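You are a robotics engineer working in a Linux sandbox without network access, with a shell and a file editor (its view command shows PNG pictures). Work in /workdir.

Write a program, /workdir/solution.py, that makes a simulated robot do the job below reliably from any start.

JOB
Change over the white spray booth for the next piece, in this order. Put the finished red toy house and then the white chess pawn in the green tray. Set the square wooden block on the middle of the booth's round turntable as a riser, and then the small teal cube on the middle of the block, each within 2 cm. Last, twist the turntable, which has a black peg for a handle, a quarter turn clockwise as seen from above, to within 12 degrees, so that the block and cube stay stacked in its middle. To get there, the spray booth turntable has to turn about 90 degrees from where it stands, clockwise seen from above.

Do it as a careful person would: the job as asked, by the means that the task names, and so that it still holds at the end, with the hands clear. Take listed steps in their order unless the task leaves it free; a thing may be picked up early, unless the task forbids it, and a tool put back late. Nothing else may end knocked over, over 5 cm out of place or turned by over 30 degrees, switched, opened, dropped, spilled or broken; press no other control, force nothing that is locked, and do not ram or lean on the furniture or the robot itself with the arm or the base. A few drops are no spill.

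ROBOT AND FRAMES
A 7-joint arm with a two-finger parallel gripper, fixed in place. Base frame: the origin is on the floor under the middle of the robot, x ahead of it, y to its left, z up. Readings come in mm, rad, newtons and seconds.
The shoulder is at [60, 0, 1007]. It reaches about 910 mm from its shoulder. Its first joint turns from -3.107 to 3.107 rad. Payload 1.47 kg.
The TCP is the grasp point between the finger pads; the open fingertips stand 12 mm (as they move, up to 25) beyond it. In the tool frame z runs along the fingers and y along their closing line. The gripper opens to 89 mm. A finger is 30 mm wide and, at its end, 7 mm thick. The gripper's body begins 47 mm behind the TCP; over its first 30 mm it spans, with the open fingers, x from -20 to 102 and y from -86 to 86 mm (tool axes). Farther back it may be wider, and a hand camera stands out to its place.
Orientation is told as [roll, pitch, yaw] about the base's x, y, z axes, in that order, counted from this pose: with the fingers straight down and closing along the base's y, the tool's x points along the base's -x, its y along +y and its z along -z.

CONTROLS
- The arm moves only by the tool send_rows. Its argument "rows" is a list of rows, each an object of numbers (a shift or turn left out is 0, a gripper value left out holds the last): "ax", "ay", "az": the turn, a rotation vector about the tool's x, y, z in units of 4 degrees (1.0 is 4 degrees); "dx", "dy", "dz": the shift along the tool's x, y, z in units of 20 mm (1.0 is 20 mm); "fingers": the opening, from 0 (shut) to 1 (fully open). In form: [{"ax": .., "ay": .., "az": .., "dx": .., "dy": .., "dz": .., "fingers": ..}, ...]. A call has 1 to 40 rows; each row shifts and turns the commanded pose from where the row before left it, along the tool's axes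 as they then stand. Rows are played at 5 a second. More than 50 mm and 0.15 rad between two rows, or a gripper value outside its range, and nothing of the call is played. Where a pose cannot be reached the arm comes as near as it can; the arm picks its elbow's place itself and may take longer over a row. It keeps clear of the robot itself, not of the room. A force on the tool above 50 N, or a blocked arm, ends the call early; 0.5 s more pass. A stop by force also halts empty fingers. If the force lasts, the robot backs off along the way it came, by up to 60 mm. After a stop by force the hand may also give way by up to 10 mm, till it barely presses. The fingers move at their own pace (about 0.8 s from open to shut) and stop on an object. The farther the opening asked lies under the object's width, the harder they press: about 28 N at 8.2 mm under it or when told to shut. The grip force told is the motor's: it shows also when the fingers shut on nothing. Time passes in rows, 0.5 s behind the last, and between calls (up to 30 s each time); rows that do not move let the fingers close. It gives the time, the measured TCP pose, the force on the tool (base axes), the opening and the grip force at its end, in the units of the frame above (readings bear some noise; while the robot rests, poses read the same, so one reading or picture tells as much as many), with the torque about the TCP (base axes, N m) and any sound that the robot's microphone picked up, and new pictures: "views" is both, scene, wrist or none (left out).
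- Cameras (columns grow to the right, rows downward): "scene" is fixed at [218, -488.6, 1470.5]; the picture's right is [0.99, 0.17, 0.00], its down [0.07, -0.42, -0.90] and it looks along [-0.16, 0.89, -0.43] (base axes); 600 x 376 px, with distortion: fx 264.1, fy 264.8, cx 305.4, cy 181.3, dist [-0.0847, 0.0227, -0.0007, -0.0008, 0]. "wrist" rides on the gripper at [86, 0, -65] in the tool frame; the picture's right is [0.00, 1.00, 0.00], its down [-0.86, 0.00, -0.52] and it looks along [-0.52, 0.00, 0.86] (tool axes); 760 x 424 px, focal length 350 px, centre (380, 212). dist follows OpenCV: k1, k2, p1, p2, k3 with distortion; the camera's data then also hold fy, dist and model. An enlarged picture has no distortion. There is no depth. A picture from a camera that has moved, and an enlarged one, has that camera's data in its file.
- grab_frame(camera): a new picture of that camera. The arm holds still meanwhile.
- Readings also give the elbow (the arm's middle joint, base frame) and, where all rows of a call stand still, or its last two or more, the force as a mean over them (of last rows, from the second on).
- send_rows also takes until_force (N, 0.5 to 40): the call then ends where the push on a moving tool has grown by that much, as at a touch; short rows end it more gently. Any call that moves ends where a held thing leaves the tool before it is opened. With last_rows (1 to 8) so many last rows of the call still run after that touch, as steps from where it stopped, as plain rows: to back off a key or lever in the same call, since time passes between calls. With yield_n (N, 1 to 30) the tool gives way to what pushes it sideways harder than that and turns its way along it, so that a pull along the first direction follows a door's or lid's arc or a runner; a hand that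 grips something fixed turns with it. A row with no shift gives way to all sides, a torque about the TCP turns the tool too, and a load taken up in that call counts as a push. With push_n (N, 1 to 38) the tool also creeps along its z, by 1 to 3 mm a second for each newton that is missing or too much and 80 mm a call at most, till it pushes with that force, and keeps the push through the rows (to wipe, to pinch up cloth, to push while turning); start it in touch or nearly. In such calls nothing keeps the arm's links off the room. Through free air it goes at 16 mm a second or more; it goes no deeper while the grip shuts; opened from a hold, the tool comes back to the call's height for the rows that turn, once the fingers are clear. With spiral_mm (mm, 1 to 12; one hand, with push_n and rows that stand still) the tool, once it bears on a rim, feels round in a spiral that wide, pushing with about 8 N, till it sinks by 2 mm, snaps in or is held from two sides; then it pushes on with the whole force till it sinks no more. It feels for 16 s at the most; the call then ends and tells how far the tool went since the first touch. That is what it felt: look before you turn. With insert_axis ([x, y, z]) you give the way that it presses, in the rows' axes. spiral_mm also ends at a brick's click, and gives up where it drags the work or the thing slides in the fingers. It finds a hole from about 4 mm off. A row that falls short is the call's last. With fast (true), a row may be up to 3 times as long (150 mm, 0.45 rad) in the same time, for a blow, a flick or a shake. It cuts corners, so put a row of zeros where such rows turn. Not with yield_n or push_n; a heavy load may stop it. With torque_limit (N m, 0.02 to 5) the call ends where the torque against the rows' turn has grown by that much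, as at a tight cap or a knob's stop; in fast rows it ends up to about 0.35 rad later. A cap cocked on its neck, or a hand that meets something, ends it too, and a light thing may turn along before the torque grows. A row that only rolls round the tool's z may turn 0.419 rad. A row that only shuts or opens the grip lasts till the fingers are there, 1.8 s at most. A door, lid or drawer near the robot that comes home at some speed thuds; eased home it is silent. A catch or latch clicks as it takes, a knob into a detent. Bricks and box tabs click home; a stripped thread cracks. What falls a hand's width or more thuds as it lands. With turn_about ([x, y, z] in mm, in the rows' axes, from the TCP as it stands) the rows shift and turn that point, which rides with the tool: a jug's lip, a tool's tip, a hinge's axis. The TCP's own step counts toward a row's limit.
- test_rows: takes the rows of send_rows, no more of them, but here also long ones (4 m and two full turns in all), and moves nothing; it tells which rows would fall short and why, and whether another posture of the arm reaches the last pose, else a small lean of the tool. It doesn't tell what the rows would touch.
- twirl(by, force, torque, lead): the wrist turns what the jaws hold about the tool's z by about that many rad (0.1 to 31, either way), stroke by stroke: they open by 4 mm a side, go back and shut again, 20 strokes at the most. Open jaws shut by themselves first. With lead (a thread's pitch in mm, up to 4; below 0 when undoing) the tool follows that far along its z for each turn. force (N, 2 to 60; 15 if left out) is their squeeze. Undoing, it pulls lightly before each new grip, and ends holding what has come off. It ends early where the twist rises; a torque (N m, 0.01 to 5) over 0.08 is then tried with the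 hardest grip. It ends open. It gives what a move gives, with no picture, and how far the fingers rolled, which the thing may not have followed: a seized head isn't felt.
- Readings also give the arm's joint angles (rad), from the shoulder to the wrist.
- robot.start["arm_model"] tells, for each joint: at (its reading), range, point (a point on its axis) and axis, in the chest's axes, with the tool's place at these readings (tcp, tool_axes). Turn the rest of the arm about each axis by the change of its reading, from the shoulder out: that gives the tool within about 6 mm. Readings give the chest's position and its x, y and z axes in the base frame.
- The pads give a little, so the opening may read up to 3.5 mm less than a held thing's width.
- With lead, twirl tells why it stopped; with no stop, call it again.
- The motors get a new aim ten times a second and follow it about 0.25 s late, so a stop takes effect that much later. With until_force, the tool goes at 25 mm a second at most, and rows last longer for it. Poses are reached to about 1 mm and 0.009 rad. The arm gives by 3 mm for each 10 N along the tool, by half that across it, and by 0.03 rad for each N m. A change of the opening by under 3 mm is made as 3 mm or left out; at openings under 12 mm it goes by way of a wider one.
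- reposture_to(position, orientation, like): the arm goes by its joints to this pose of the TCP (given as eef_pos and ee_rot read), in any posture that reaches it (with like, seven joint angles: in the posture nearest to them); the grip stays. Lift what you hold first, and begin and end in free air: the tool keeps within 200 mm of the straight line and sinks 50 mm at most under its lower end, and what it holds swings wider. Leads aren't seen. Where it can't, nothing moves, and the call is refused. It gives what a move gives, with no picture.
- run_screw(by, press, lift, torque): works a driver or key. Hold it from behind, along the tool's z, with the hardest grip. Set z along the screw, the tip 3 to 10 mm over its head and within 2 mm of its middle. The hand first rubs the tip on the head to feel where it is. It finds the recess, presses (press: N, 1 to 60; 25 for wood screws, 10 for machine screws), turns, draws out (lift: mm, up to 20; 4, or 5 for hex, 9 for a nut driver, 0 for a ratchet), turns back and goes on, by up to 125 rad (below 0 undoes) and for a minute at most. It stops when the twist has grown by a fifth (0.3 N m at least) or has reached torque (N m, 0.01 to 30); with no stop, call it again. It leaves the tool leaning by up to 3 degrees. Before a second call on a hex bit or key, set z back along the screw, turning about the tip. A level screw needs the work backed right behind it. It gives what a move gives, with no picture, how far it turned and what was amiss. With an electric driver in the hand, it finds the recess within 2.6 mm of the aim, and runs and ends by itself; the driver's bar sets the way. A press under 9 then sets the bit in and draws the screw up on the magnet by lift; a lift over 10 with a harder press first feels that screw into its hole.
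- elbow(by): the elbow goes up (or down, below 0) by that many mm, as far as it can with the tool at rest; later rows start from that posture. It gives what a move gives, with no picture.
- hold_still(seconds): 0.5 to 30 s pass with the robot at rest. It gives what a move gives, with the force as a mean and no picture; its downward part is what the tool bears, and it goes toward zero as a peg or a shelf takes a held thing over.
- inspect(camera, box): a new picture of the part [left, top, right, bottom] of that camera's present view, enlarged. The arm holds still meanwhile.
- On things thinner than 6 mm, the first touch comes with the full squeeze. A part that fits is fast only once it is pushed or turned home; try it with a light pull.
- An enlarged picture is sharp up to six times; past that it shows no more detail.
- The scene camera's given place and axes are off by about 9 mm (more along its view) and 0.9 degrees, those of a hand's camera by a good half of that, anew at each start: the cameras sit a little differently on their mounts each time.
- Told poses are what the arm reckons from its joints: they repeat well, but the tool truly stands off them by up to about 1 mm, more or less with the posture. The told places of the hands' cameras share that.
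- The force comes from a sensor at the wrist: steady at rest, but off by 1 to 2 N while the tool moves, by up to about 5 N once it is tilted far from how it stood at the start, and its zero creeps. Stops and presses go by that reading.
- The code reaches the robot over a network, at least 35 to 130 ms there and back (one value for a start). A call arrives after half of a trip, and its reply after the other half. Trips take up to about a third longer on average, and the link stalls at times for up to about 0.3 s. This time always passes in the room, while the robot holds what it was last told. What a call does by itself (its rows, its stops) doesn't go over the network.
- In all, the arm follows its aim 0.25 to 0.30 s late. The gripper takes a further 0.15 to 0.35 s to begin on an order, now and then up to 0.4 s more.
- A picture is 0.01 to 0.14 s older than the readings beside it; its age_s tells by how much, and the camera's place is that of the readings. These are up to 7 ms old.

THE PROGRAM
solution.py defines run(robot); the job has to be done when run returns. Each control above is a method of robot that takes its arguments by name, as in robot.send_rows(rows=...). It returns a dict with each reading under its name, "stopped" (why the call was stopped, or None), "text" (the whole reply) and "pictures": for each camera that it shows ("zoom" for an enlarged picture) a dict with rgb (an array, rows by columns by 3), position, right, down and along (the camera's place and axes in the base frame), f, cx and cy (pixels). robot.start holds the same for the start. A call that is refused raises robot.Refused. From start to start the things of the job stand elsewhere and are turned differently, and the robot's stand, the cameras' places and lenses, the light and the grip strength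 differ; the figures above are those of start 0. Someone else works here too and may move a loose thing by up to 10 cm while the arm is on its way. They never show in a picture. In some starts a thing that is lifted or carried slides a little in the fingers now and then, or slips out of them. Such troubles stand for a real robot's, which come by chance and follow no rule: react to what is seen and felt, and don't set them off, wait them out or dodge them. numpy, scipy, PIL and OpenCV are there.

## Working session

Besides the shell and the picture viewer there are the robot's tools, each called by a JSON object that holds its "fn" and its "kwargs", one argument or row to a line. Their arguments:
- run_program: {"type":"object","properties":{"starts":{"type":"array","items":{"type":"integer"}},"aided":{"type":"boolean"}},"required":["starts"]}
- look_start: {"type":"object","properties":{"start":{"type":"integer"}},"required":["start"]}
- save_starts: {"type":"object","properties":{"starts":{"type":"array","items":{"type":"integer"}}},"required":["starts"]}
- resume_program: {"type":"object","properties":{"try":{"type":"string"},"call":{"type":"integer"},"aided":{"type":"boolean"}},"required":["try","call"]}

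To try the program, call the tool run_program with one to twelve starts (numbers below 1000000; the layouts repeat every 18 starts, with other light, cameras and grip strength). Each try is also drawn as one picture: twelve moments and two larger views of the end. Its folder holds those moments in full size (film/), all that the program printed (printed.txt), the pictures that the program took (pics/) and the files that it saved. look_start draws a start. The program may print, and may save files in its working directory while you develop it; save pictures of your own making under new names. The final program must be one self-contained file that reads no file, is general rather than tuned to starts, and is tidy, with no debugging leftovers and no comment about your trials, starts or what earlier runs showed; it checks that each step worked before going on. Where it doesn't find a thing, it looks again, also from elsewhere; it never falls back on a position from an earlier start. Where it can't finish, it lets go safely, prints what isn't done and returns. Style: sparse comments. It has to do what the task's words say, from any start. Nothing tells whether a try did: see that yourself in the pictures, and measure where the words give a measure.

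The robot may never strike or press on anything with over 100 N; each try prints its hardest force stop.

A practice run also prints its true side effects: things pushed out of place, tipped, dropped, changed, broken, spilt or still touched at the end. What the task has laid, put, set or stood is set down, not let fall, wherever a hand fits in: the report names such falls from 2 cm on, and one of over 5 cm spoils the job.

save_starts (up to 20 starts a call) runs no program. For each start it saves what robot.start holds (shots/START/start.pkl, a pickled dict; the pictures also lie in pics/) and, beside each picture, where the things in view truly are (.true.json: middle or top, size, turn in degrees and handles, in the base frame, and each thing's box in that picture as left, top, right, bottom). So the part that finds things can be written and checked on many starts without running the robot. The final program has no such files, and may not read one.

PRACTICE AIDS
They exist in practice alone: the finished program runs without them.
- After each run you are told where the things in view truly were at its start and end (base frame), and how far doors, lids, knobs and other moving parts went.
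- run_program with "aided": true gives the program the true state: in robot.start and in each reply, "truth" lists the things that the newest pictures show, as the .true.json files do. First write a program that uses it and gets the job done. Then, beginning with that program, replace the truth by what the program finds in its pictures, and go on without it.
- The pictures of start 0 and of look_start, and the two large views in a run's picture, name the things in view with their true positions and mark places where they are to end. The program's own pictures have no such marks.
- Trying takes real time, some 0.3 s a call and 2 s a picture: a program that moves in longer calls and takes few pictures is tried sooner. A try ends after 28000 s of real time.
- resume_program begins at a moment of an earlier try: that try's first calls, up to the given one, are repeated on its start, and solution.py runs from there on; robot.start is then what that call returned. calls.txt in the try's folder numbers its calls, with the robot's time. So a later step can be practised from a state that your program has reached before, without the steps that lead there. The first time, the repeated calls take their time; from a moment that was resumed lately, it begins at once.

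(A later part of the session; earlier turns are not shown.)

View /workdir/m_scene0.png

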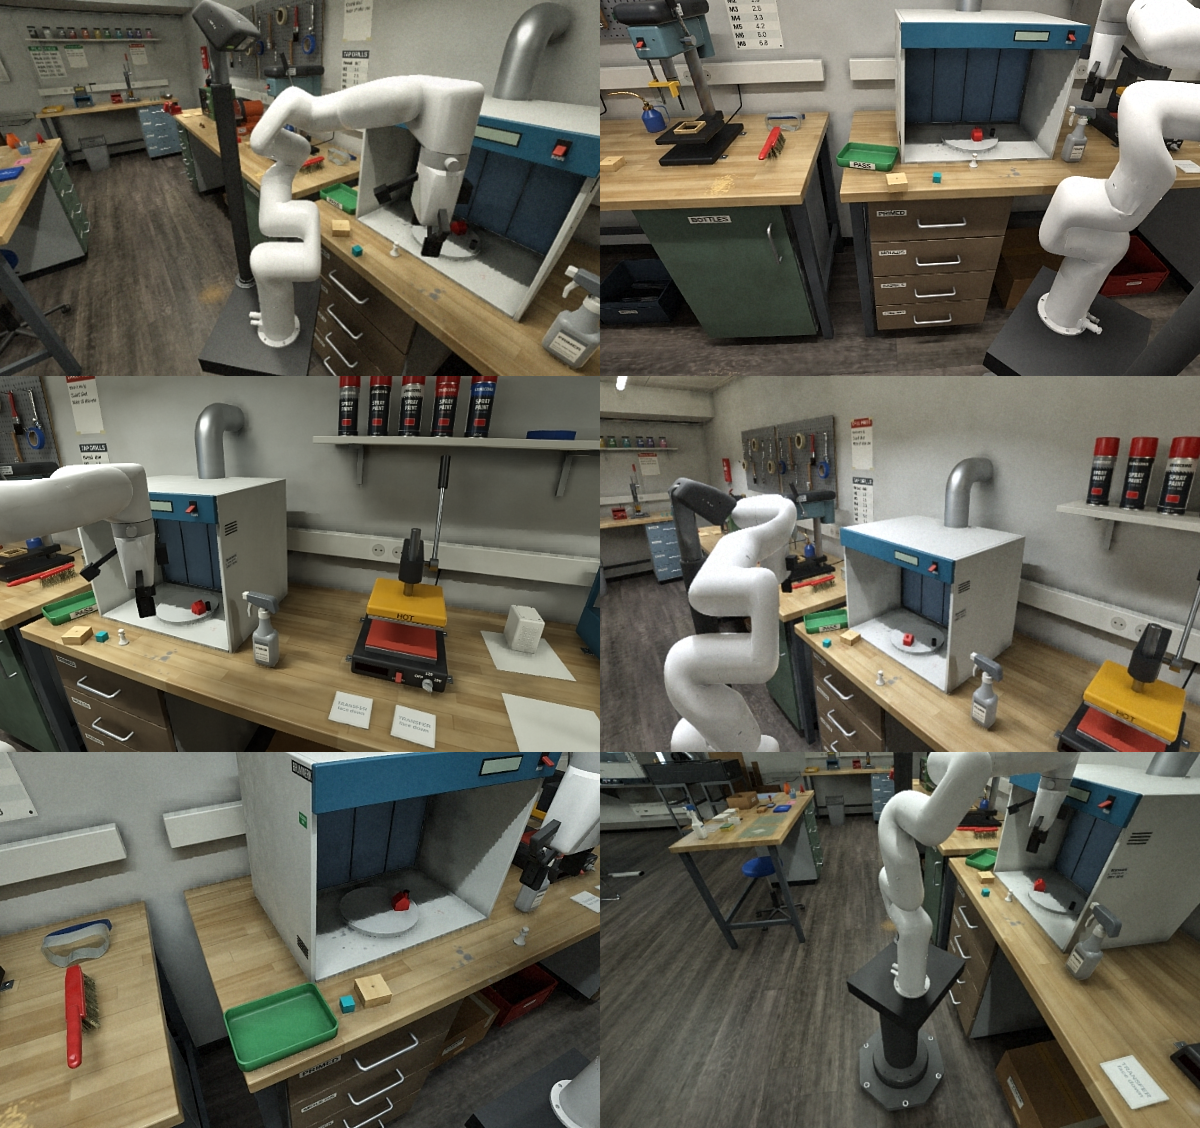

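View /workdir/m_wrist0.png

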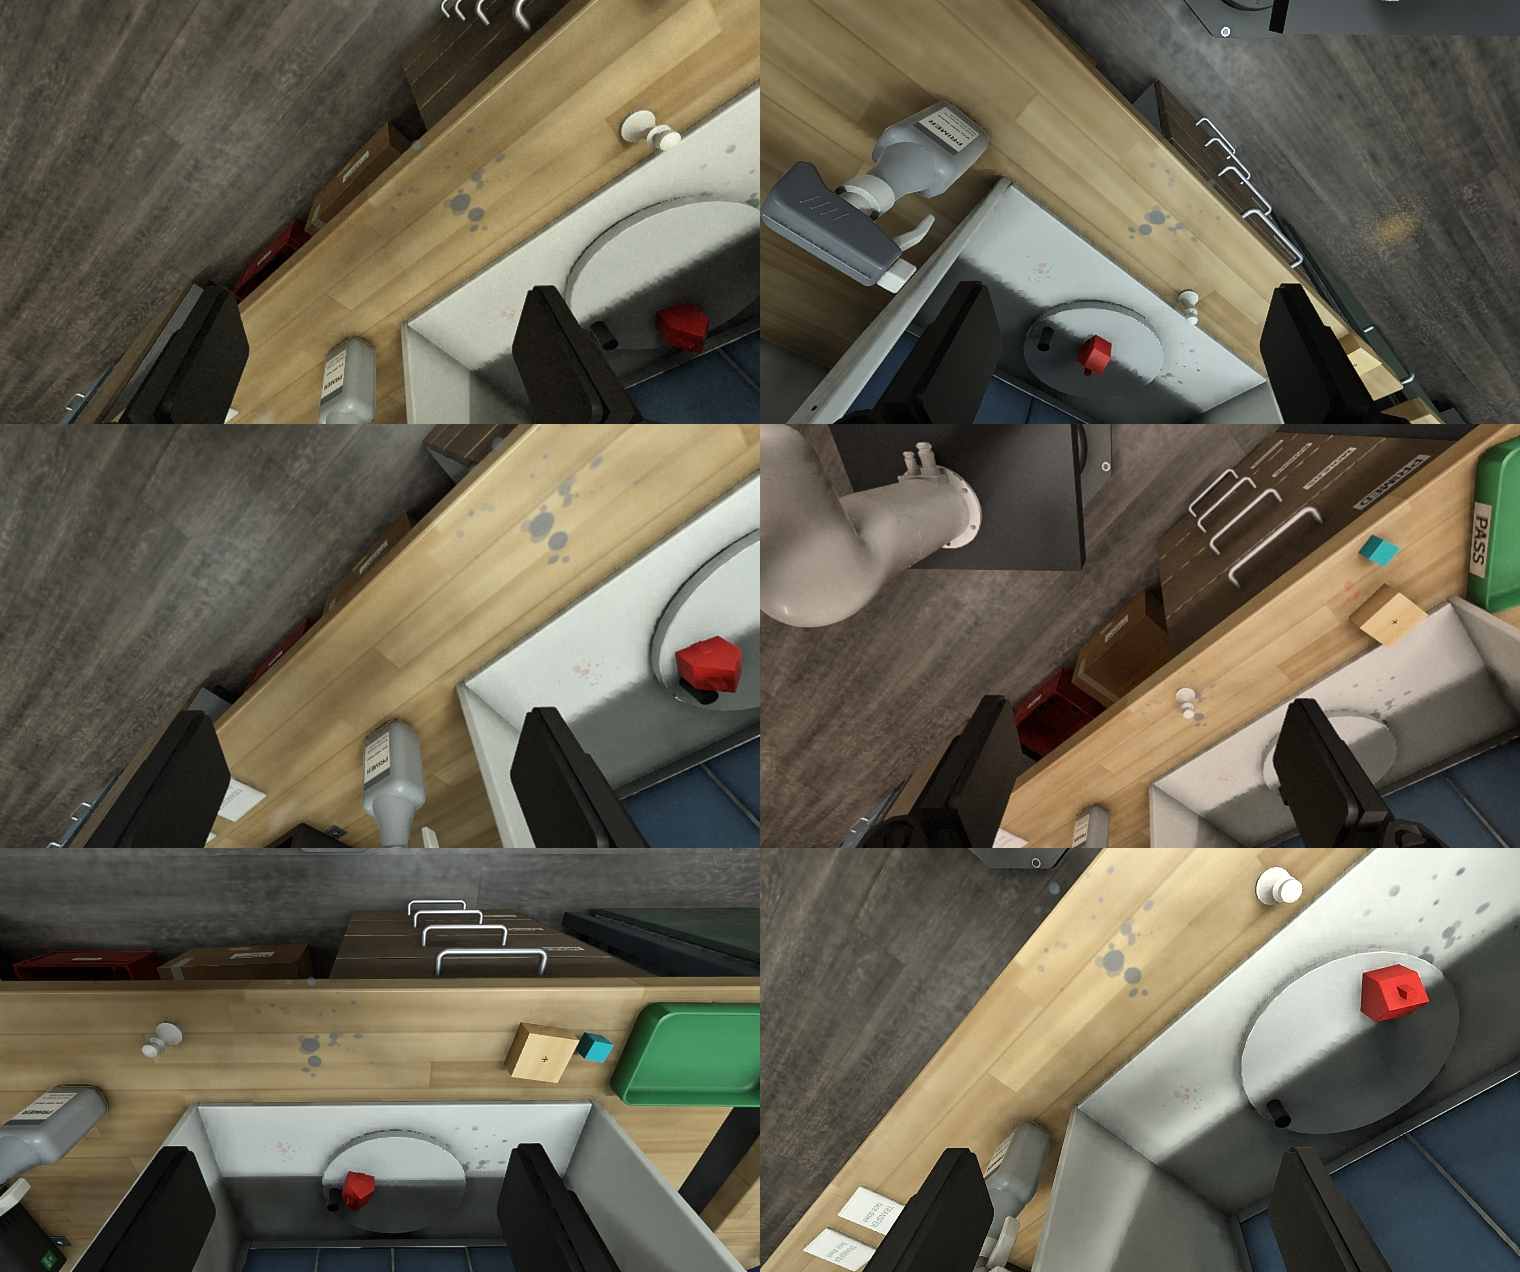

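View /workdir/m_scene1.png

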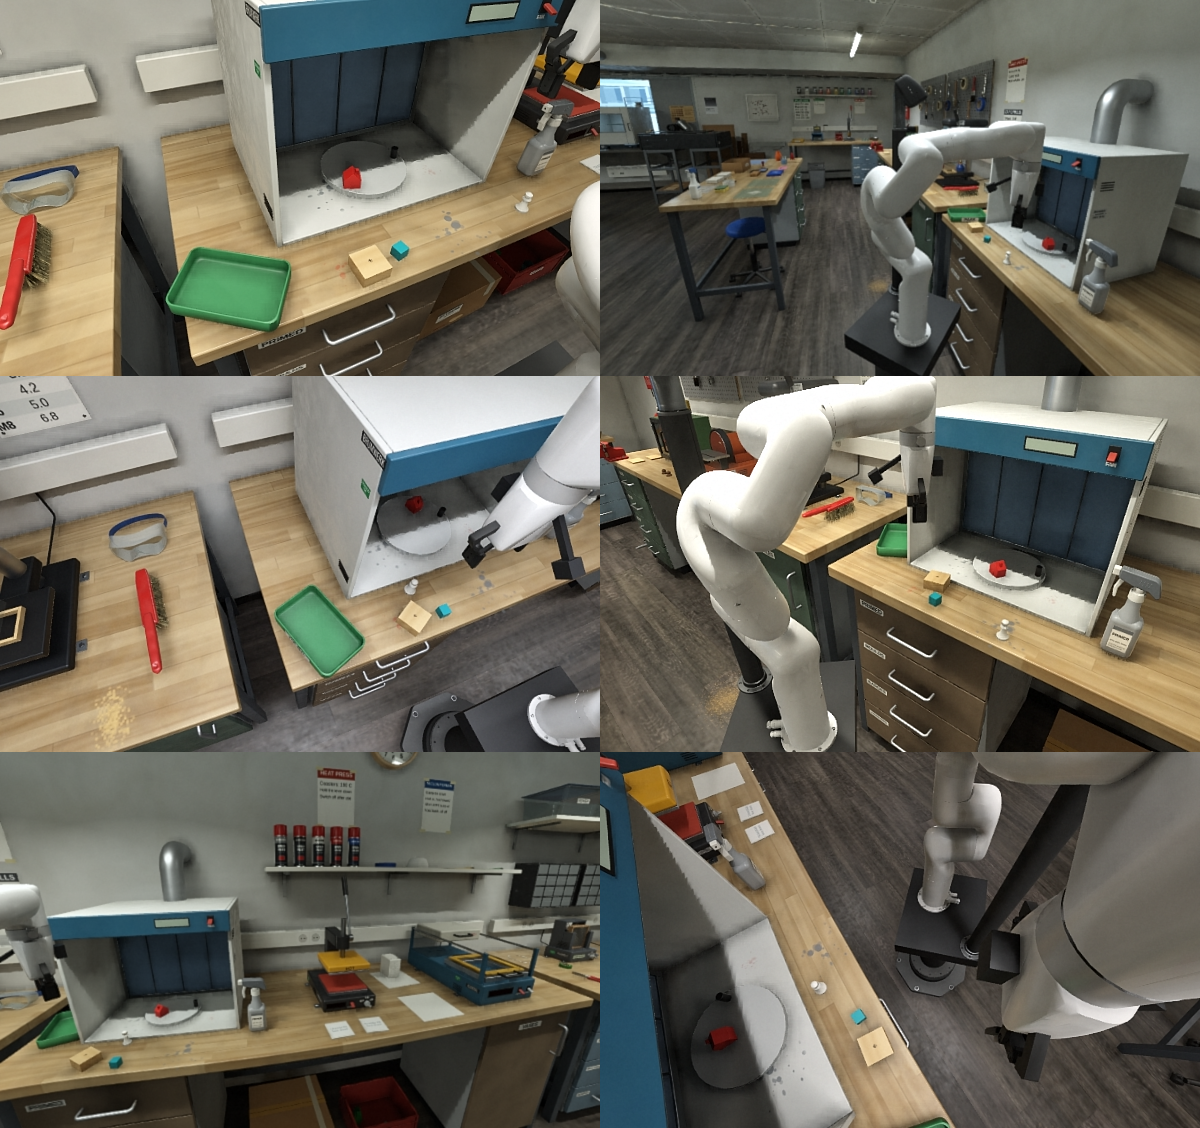

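View /workdir/m_scene2.png

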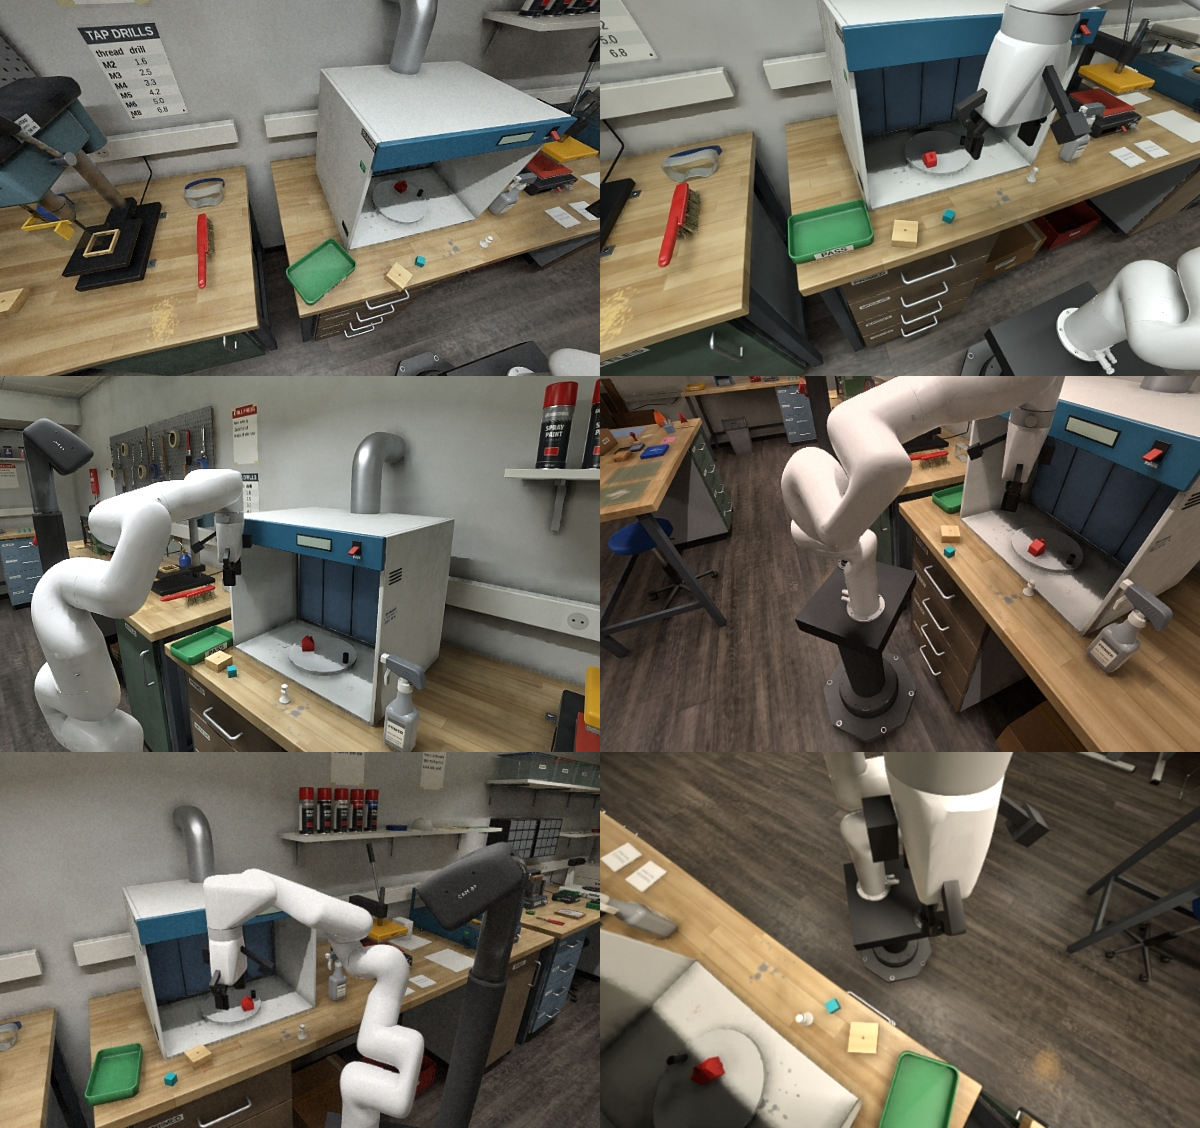

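View /workdir/m_wrist1.png

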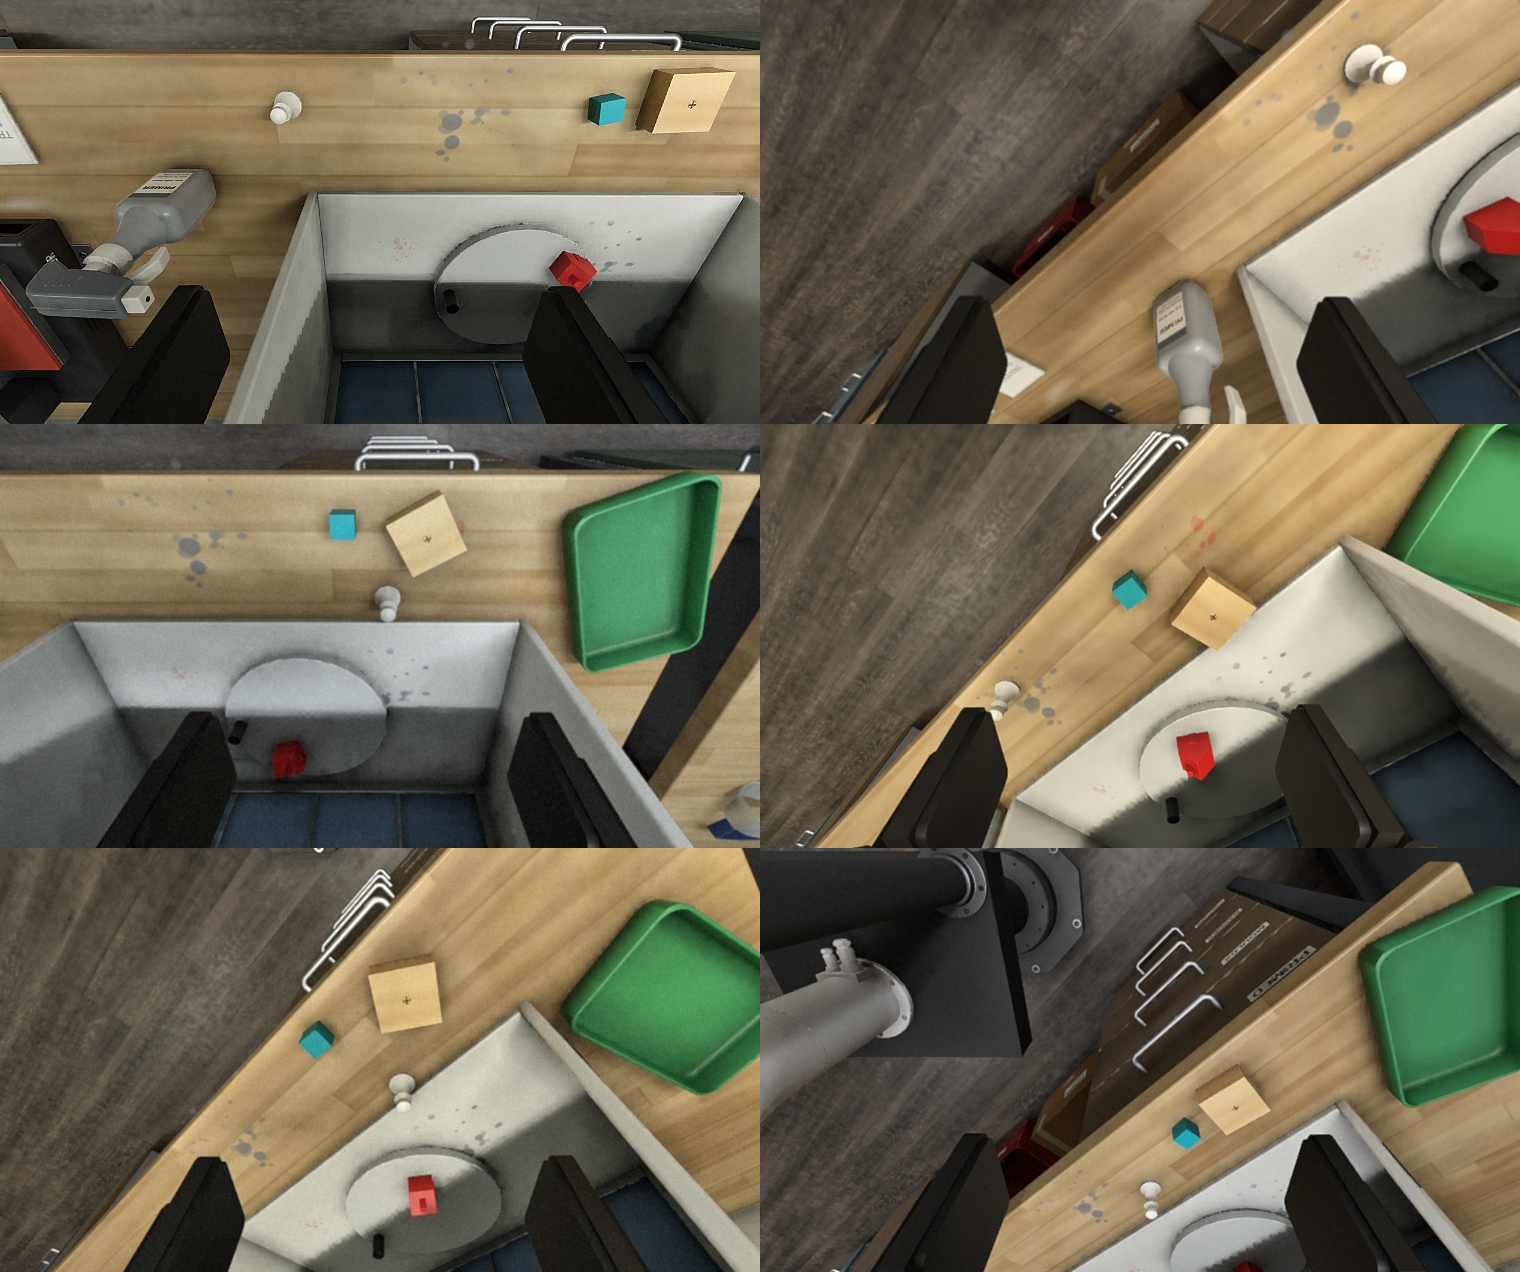

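View /workdir/m_wrist2.png

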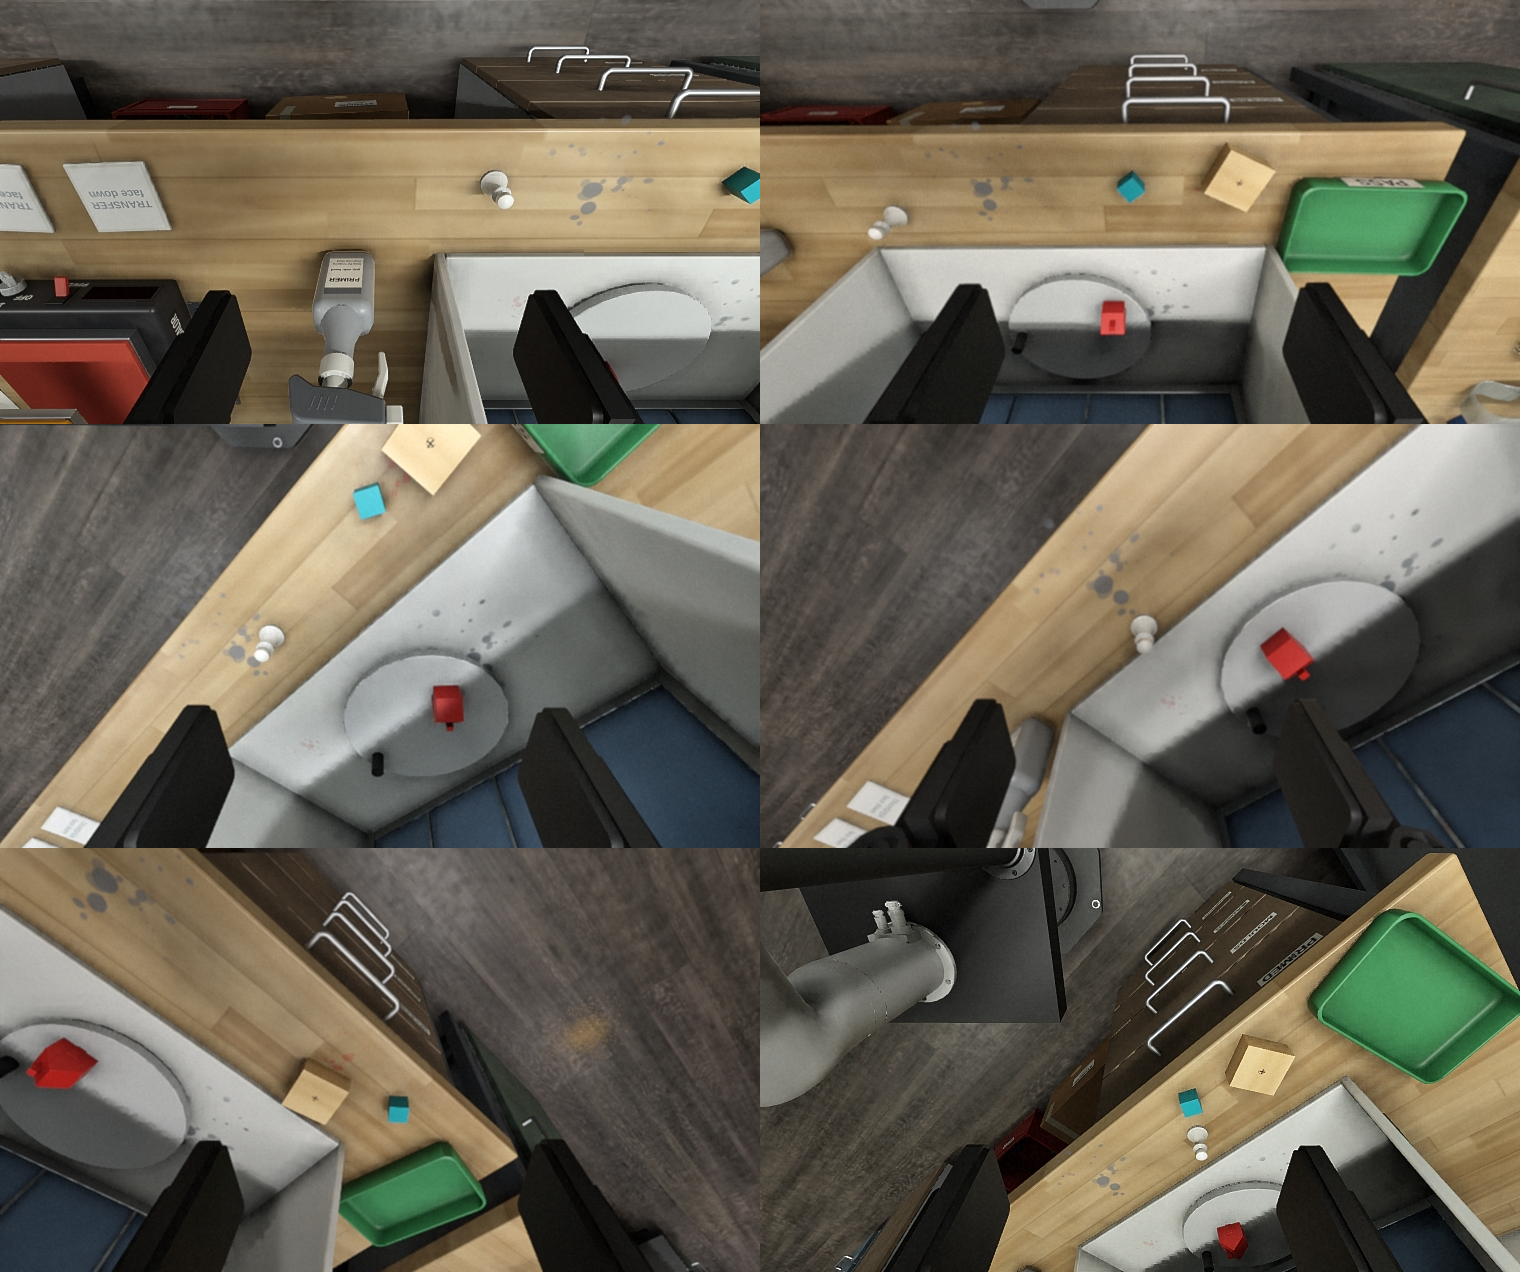

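```bash
cd /workdir; cat > dev.py <<'E'
import json,pickle,numpy as np,cv2
def load(s):
    d=pickle.load(open(f'/workdir/shots/{s}/start.pkl','rb'))
    T={}
    for c in ('scene','wrist'):
        for t in json.load(open(f'/workdir/shots/{s}/pics/000_{c}.true.json'))['things']: T[t['name']]=t
    return d,T
def booth(T):
    t=T['spray booth turntable']; c=np.array(t['pivot'][:2]); h=np.array(t['handles'][0][:2])
    a=np.arctan2(*(h-c)[::-1])+np.pi/2
    a=np.round(a/(np.pi/4))*np.pi/4
    return c,a
def tob(p,c,a):
    d=np.array(p[:2])-c
    return np.array([d[0]*np.cos(a)+d[1]*np.sin(a),-d[0]*np.sin(a)+d[1]*np.cos(a)])
def fromb(q,c,a):
    q=np.atleast_2d(q).astype(float)
    return np.c_[c[0]+q[:,0]*np.cos(a)-q[:,1]*np.sin(a),c[1]+q[:,0]*np.sin(a)+q[:,1]*np.cos(a),q[:,2]]
def proj(p,P):
    R=np.array([p['right'],p['down'],p['along']]);q=(np.atleast_2d(P)-p['position'])@R.T
    x,y=q[:,0]/q[:,2],q[:,1]/q[:,2]
    if p.get('dist') is not None:
        k1,k2,p1,p2,k3=p['dist'];r=x*x+y*y;k=1+k1*r+k2*r*r+k3*r**3
        x,y=x*k+2*p1*x*y+p2*(r+2*x*x),y*k+p1*(r+2*y*y)+2*p2*x*y
    return np.c_[p['cx']+p['f']*x,p['cy']+p.get('fy',p['f'])*y]
E
python3 - <<'E'
from dev import *
np.set_printoptions(suppress=True,precision=0)
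for s in range(18):
    d,T=load(s);c,a=booth(T)
    o=f"{s:2d} a={np.degrees(a):4.0f} sh={tob([60,0],c,a)} tcp={tob(d['eef_pos'],c,a)},{d['eef_pos'][2]:.0f} "
    for n in ['toy house','chess pawn','wooden block','test cube','green tray','primer sprayer']:
        if n in T: o+=f" {n.split()[-1]}{tob(T[n]['centre'],c,a)}@{(T[n]['yaw']-np.degrees(a)+180)%360-180:.0f}"
    print(o)
    if s==0: print(tob(T['spray booth fan switch']['pivot'],c,a))
for s in range(18):
    d,T=load(s); w=d['pictures']['wrist']; print(s,w['f'],w['cx'],w['cy'],w.get('dist'),w['rgb'].shape,d['pictures']['scene']['f'],d['pictures']['scene']['rgb'].shape)
E
```

```text
 0 a=  45 sh=[-568.  158.] tcp=[-367. -101.],1159  house[ 48. -17.]@-115 pawn[-187.   63.]@19 block[-247.  255.]@141 cube[-284.  136.]@80 tray[-87. 402.]@-87 sprayer[-161. -354.]@-90
[-165. -220.]
 1 a= -45 sh=[-668. -107.] tcp=[-327. -230.],1213  house[-26. -19.]@2 pawn[-176.   28.]@32 block[-285.  302.]@96 cube[-263.  171.]@76 tray[-117.  395.]@-106 sprayer[-160. -335.]@-90
 2 a=  45 sh=[-668. -143.] tcp=[-343. -216.],1160  house[-25. -71.]@-105 pawn[-228.   64.]@2 block[-272.  218.]@111 cube[-244.  142.]@100 tray[-146.  402.]@-16 sprayer[-144. -381.]@-90
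 3 a=  45 sh=[-717. -192.] tcp=[-513.   54.],1253  house[-62. -12.]@-157 pawn[-267.  -88.]@82 block[-192.  198.]@-77 cube[-284.  231.]@113 tray[-192.  379.]@-22
 4 a=   0 sh=[-600. -150.] tcp=[-363.  -30.],1224  house[-24. -53.]@-108 pawn[-257. -274.]@26 block[-233.  174.]@-9 cube[-239.  240.]@78 tray[-228.  384.]@89
 5 a=  45 sh=[-618. -192.] tcp=[-228.  -86.],1185  house[-48.  59.]@150 pawn[-185.   42.]@83 block[-216.  215.]@89 cube[-266.   92.]@-87 tray[-142.  398.]@-143 sprayer[-161. -349.]@-90
 6 a=   0 sh=[-600. -100.] tcp=[-279. -189.],1239  house[-56.  64.]@-112 pawn[-258. -291.]@-16 block[-267.  133.]@-88 cube[-257.   57.]@12 tray[-216.  389.]@58 sprayer[-160. -417.]@-90
 7 a=  45 sh=[-668. -143.] tcp=[-363. -218.],1167  house[-52. -54.]@80 pawn[-257.  -64.]@-79 block[-232.  238.]@-7 cube[-240.  114.]@-55 tray[-200.  388.]@-14 sprayer[-161. -347.]@-90
 8 a=   0 sh=[-600. -150.] tcp=[-270.   99.],1212  house[ 53. -27.]@-166 pawn[-179.  109.]@-50 block[-256.  147.]@-61 cube[-265.   63.]@0 tray[-203.  378.]@-160
 9 a=  45 sh=[-668.  158.] tcp=[-293.  142.],1171  house[-66.   9.]@-121 pawn[-273. -106.]@149 block[-187.  140.]@-168 cube[-261.   97.]@173 tray[-52. 391.]@30
10 a=  45 sh=[-617.  207.] tcp=[-288.  209.],1181  house[-42.  33.]@144 pawn[-165.  118.]@134 block[-247.  200.]@-124 cube[-276.   99.]@83 tray[-45. 381.]@18
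11 a=  45 sh=[-668. -143.] tcp=[-448.  228.],1186  house[26. -2.]@4 pawn[-200.   -2.]@162 block[-254.  185.]@-96 cube[-251.  110.]@6 tray[-193.  409.]@163
12 a=   0 sh=[-650. -150.] tcp=[-334. -349.],1190  house[ 50. -28.]@-161 pawn[-249. -222.]@63 block[-279.  153.]@31 cube[-250.   54.]@141 tray[-199.  384.]@-66 sprayer[-134. -381.]@-90
13 a=   0 sh=[-600. -150.] tcp=[-356.   96.],1238  house[-52.  55.]@-180 pawn[-200. -231.]@63 block[-259.  211.]@-116 cube[-246.   83.]@39 tray[-187.  384.]@-92
14 a=  45 sh=[-617.    8.] tcp=[-229.  141.],1209  house[-18.  48.]@-42 pawn[-221.  -53.]@-173 block[-247.  218.]@-173 cube[-249.  146.]@-28 tray[-222.  345.]@5
15 a=  45 sh=[-568.  158.] tcp=[-253.  -35.],1182  house[-58. -10.]@4 pawn[-172. -111.]@57 block[-241.  196.]@-115 cube[-289.  118.]@12 tray[-79. 387.]@5 sprayer[-161. -330.]@-90
16 a= -45 sh=[-617. -108.] tcp=[-376.  118.],1207  house[-57. -42.]@-95 pawn[-270. -146.]@-55 block[-202.  185.]@102 cube[-252.  279.]@42 tray[-150.  410.]@168
17 a=  45 sh=[-668.  -92.] tcp=[-461.  206.],1227  house[-25. -16.]@-110 pawn[-210.   71.]@-37 block[-255.  207.]@-59 cube[-268.  107.]@66 tray[-202.  378.]@-164
0 349.9 380.0 212.0 None (424, 760, 3) 264.1 (376, 600, 3)
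1 349.9 380.0 212.0 None (424, 760, 3) 317.9 (376, 600, 3)
2 349.9 380.0 212.0 None (424, 760, 3) 304.2 (376, 600, 3)
3 349.9 380.0 212.0 None (424, 760, 3) 318.3 (376, 600, 3)
4 349.9 380.0 212.0 None (424, 760, 3) 334.8 (376, 600, 3)
5 349.9 380.0 212.0 None (424, 760, 3) 258.2 (376, 600, 3)
6 349.9 380.0 212.0 None (424, 760, 3) 343.6 (376, 600, 3)
7 349.9 380.0 212.0 None (424, 760, 3) 262.6 (376, 600, 3)
8 349.9 380.0 212.0 None (424, 760, 3) 306.5 (376, 600, 3)
9 349.9 380.0 212.0 None (424, 760, 3) 345.6 (376, 600, 3)
10 349.9 380.0 212.0 None (424, 760, 3) 241.7 (376, 600, 3)
11 349.9 380.0 212.0 None (424, 760, 3) 226.9 (376, 600, 3)
12 349.9 380.0 212.0 None (424, 760, 3) 226.9 (376, 600, 3)
13 349.9 380.0 212.0 None (424, 760, 3) 264.3 (376, 600, 3)
14 349.9 380.0 212.0 None (424, 760, 3) 320.7 (376, 600, 3)
15 349.9 380.0 212.0 None (424, 760, 3) 276.1 (376, 600, 3)
16 349.9 380.0 212.0 None (424, 760, 3) 341.5 (376, 600, 3)
17 349.9 380.0 212.0 None (424, 760, 3) 226.9 (376, 600, 3)
```

{"fn": "look_start", "kwargs": {
  "start": 13
}}

```text
t: 0.0
eef_pos: [304.4, 246.2, 1238.5]
ee_rot: [0.0, 0.0, 0.0]
wrist_force: [0.0, 0.0, 0.0]
wrist_torque: [0.0, 0.0, 0.0]
gripper_width: 88.8
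gripper_force: 0.0
joint angles: [0.813, -0.276, -0.017, 1.524, -0.005, 1.894, -2.347]
elbow: [41.0, -22.2, 1302.9]
chest position: [0.1, -0.2, 1007.0]
chest axes: [[1.0, 0.0, 0.0], [0.0, 1.0, 0.0], [0.0, 0.0, 1.0]]
pictures: runs/002_start13/pics/000_scene.png, runs/002_start13/pics/000_wrist.png
```

```bash
cd /workdir; python3 - <<'E'
from dev import *
def draw(s,cam,out,k=2):
    d,T=load(s);c,a=booth(T);p=d['pictures'][cam]
    im=cv2.resize(p['rgb'][...,::-1],None,fx=k,fy=k,interpolation=cv2.INTER_CUBIC)
    def line(A,B,col):
        q=proj(p,fromb(np.linspace(A,B,20),c,a))
        cv2.polylines(im,[np.int32((q*k+k/2-.5)*16)],False,col,1,cv2.LINE_AA,4)
    F,W,H,B=-150,260,1280,170
    for v in(-W,W):
        line([F,v,900],[F,v,1370],(0,0,255)); line([F,v,900],[B,v,900],(0,0,255))
    for z in (900,H,1370): line([F,-W,z],[F,W,z],(0,0,255))
    line([B,-W,900],[B,W,900],(0,0,255))
    line([-330,-500,900],[-330,500,900],(0,0,255))
    t=np.linspace(0,2*np.pi,60)
    for i in range(59): line([110*np.cos(t[i]),110*np.sin(t[i]),930],[110*np.cos(t[i+1]),110*np.sin(t[i+1]),930],(0,255,0))
    cv2.imwrite(out,im)
draw(9,'scene','a.png');draw(8,'wrist','b.png')
E
```

```text
(no output)
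```

View /workdir/a.png

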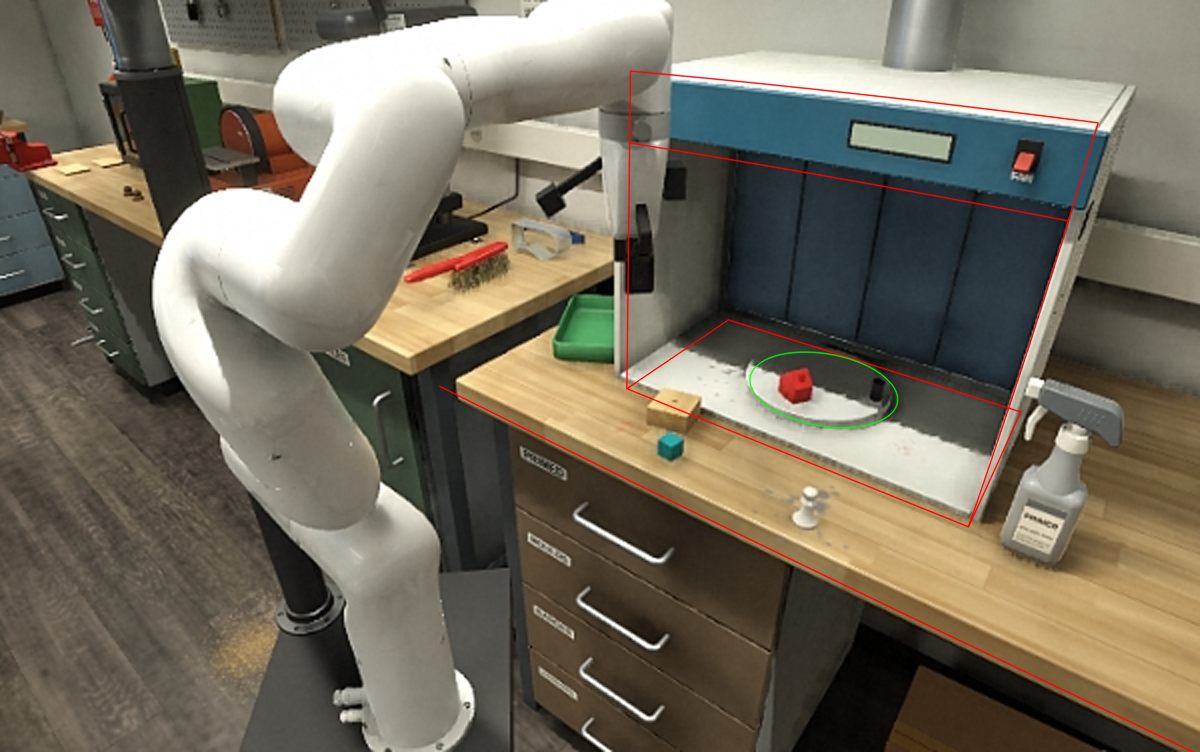

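View /workdir/b.png

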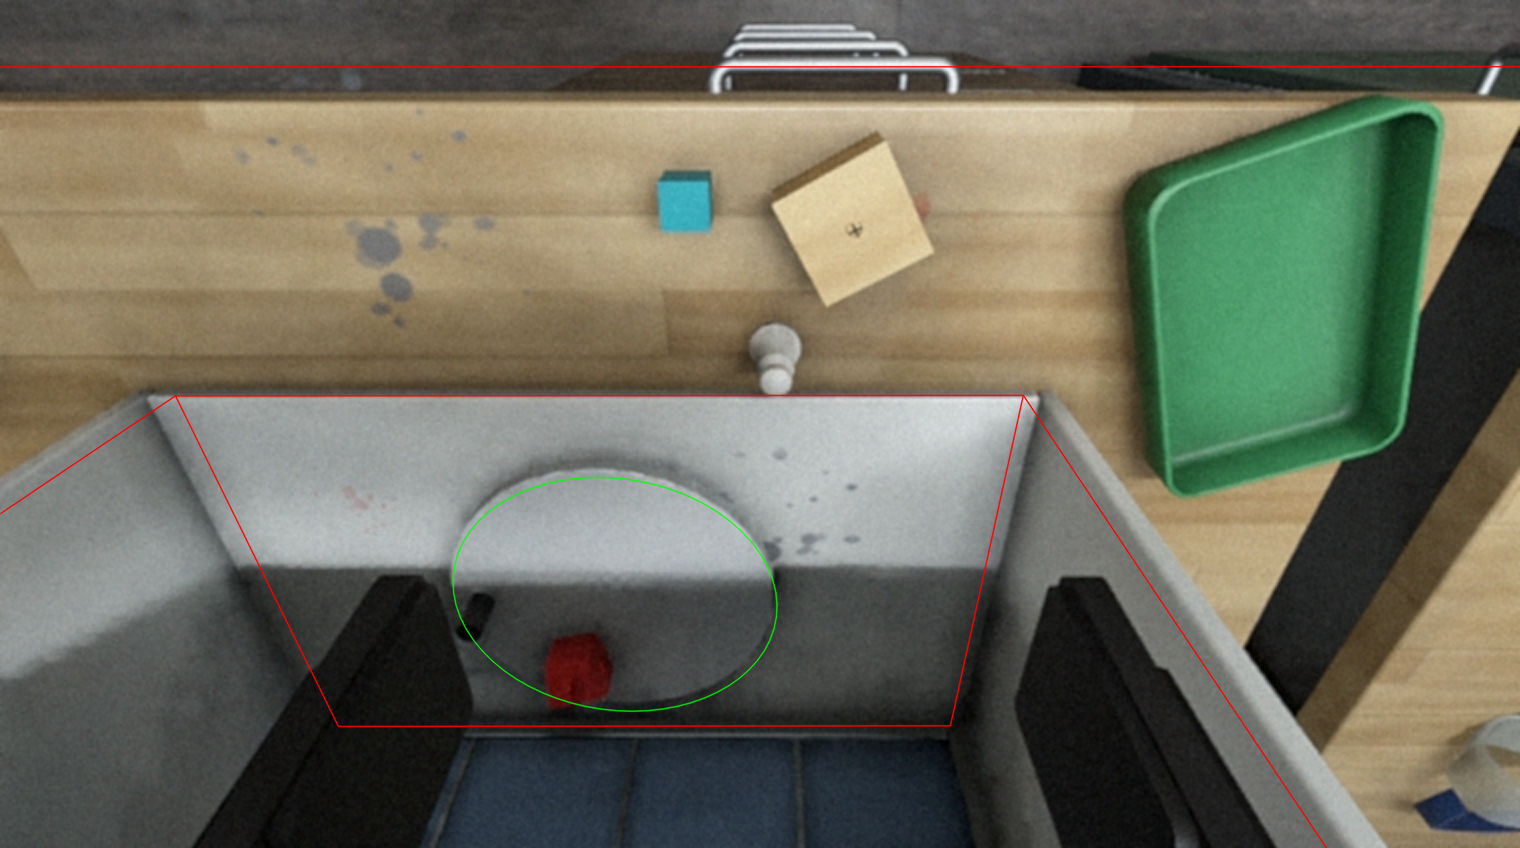

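```bash
cd /workdir; cat > solution.py <<'E'
import numpy as np, pickle
from scipy.spatial.transform import Rotation as Rot
R0=np.diag([-1.,1,-1])
def ori(h,t):
    z=np.array([np.sin(t)*np.cos(h),np.sin(t)*np.sin(h),-np.cos(t)]);x=np.array([np.cos(t)*np.cos(h),np.cos(t)*np.sin(h),np.sin(t)])
    return np.c_[x,np.cross(z,x),z]
def run(robot):
    st=[robot.start]; log=[]
    T={t['name']:t for t in robot.start['truth']} if isinstance(robot.start['truth'],list) else None
    if T is None:
        print(robot.start['truth']); return
    tt=T['spray booth turntable']; c=np.array(tt['pivot'][:2]); hh=np.array(tt['handles'][0][:2])
    a=np.arctan2(*(hh-c)[::-1])+np.pi/2
    def B(u,v,z): return np.array([c[0]+u*np.cos(a)-v*np.sin(a),c[1]+u*np.sin(a)+v*np.cos(a),z])
    def rec(r,tag):
        st[0]=r; print(tag,r['t'],r['eef_pos'],r['ee_rot'],r['joint angles'],r['elbow'],r['wrist_force'],r['stopped'])
        log.append((tag,r))
    def pose(): return np.array(st[0]['eef_pos']),Rot.from_euler('xyz',st[0]['ee_rot']).as_matrix()@R0
    def go(p,R,tag,step=30,**k):
        p0,Ra=pose(); w=Rot.from_matrix(Ra.T@R).as_rotvec()
        n=int(max(1,np.ceil(np.linalg.norm(p-p0)/step),np.ceil(np.linalg.norm(w)/.12)))
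        rows=[]
        for i in range(n):
            d=(Ra@Rot.from_rotvec(w*i/n).as_matrix()).T@(p-p0)/n/20; r=np.degrees(w/n)/4
            rows.append(dict(dx=d[0],dy=d[1],dz=d[2],ax=r[0],ay=r[1],az=r[2]))
        rows=[{a:float(b) for a,b in r.items()} for r in rows]
        if tag=='left': print(robot.test_rows(rows=rows))
        rec(robot.send_rows(rows=rows,**k),tag)
        p1,R1=pose(); print('   err',np.round(p1-p,1),np.degrees(Rot.from_matrix(R1.T@R).magnitude()))
    S=np.array([60,0,0.])
    p,R=pose(); d=(p-S)[:2]; az=np.arctan2(d[1],d[0])
    go(np.array([60+250*np.cos(az),250*np.sin(az),1170]),R,'back')
    def head(p): return np.arctan2(p[1],p[0]-60)
    p=B(-310,0,1120); h=head(p); R=ori(h,np.radians(25))
    r=robot.reposture_to(position=p.tolist(),orientation=Rot.from_matrix(R@R0).as_euler('xyz').tolist(),like=[h,-.7,0,.9,0,1.2,0]); rec(r,'repost'); print(r['text'])
    r=robot.grab_frame(camera='wrist'); print(r.keys(), r['text'])
    p=B(-290,250,1120); go(p,ori(head(p),np.radians(31)),'left',views='both')
    p=B(-290,-200,1120); go(p,ori(head(p),np.radians(31)),'right',views='both')
    p=B(-150,0,1080); go(p,ori(head(p),np.radians(45)),'in',views='both')
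    hp=np.array(T['toy house']['centre']); h=head(hp); R=ori(h,np.radians(35))
    go(hp-R[:,2]*90,R,'house',views='both')
    go(hp-R[:,2]*90+[0,0,0],ori(h,np.radians(55)),'house2',views='both')
    go(hp+[-120*np.cos(h),-120*np.sin(h),50],ori(h,np.radians(65)),'house3',views='both')
    p=B(-200,0,1060); go(p,ori(head(p),np.radians(35)),'out',views='none')
    for n in ('chess pawn','wooden block','test cube','green tray'):
        hp=np.array(T[n]['centre']); h=head(hp); R=ori(h,np.radians(25))
        go(hp-R[:,2]*120,R,n,views='both')
    pickle.dump(log,open('log.pkl','wb'))
E
```

```text
(no output)
```

{"fn": "run_program", "kwargs": {
  "starts": [2],
  "aided": true
}}

```text
start 2: the program crashed; ended at 1 s after 2 calls; force stops 0; side effects: none; picture: runs/003_start2/film.png
truly, at the start (base frame, mm): toy house middle [463.0, 505.0, 952.0], turned -60.0 degrees; green tray middle [44.0, 754.0, 917.0], turned 29.0 degrees; chess pawn middle [224.0, 457.0, 925.0], turned 47.0 degrees; wooden block middle [85.0, 535.0, 915.0], turned 156.0 degrees; spray booth turntable top top [431.0, 573.0, 930.0], turned -45.0 degrees; test cube middle [158.0, 501.0, 912.0], turned 145.0 degrees; spray booth turntable middle [432.0, 572.0, 923.0], turned to 0.0 degrees (shut 0.0, open 360.0); spray booth fan switch middle [462.0, 292.0, 1327.0], turned to -0.0 degrees (shut 0.0, open 50.0); primer sprayer trigger middle [578.0, 223.0, 1066.0], turned to -0.0 degrees (shut 0.0, open 20.0); primer sprayer middle [599.0, 202.0, 1006.0], turned -45.0 degrees
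truly, at the end (base frame, mm): toy house middle [463.0, 505.0, 952.0], turned -60.0 degrees; green tray middle [44.0, 754.0, 917.0], turned 29.0 degrees; chess pawn middle [224.0, 457.0, 925.0], turned 47.0 degrees; wooden block middle [85.0, 535.0, 915.0], turned 156.0 degrees; spray booth turntable top top [431.0, 573.0, 930.0], turned -45.0 degrees; test cube middle [158.0, 501.0, 912.0], turned 145.0 degrees; spray booth turntable middle [432.0, 572.0, 923.0], turned to 0.0 degrees (shut 0.0, open 360.0); spray booth fan switch middle [462.0, 292.0, 1327.0], turned to -0.0 degrees (shut 0.0, open 50.0); primer sprayer trigger middle [578.0, 223.0, 1066.0], turned to -0.0 degrees (shut 0.0, open 20.0); primer sprayer middle [599.0, 202.0, 1006.0], turned -45.0 degrees
truly, parts that move: spray booth turntable turns from 0 (shut) to 360 (open) degrees: 0 at the start, 0 to 0 on the way, 0 at the end; spray booth fan switch turns from 0 (shut) to 50 (open) degrees: -0 at the start, -0 to -0 on the way, -0 at the end; primer sprayer trigger turns from 0 (shut) to 20 (open) degrees: -0 at the start, -0 to -0 on the way, -0 at the end
back 1.2 [270.8, 133.3, 1169.7] [0.0, -0.004, 0.0] [1.023, -0.721, -0.239, 2.033, -0.164, 1.81, -2.339] [-9.9, -139.0, 1260.9] [-0.5, -0.1, 0.2] None
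   err [-0.4 -0.4 -0.3] 0.2291831180523293
Traceback (most recent call last):
  File "solution.py", line 35, in run
    r=robot.reposture_to(position=p.tolist(),orientation=Rot.from_matrix(R@R0).as_euler('xyz').tolist(),like=[h,-.7,0,.9,0,1.2,0]); rec(r,'repost'); print(r['text'])
Refused: it found no way there; nothing moved
```

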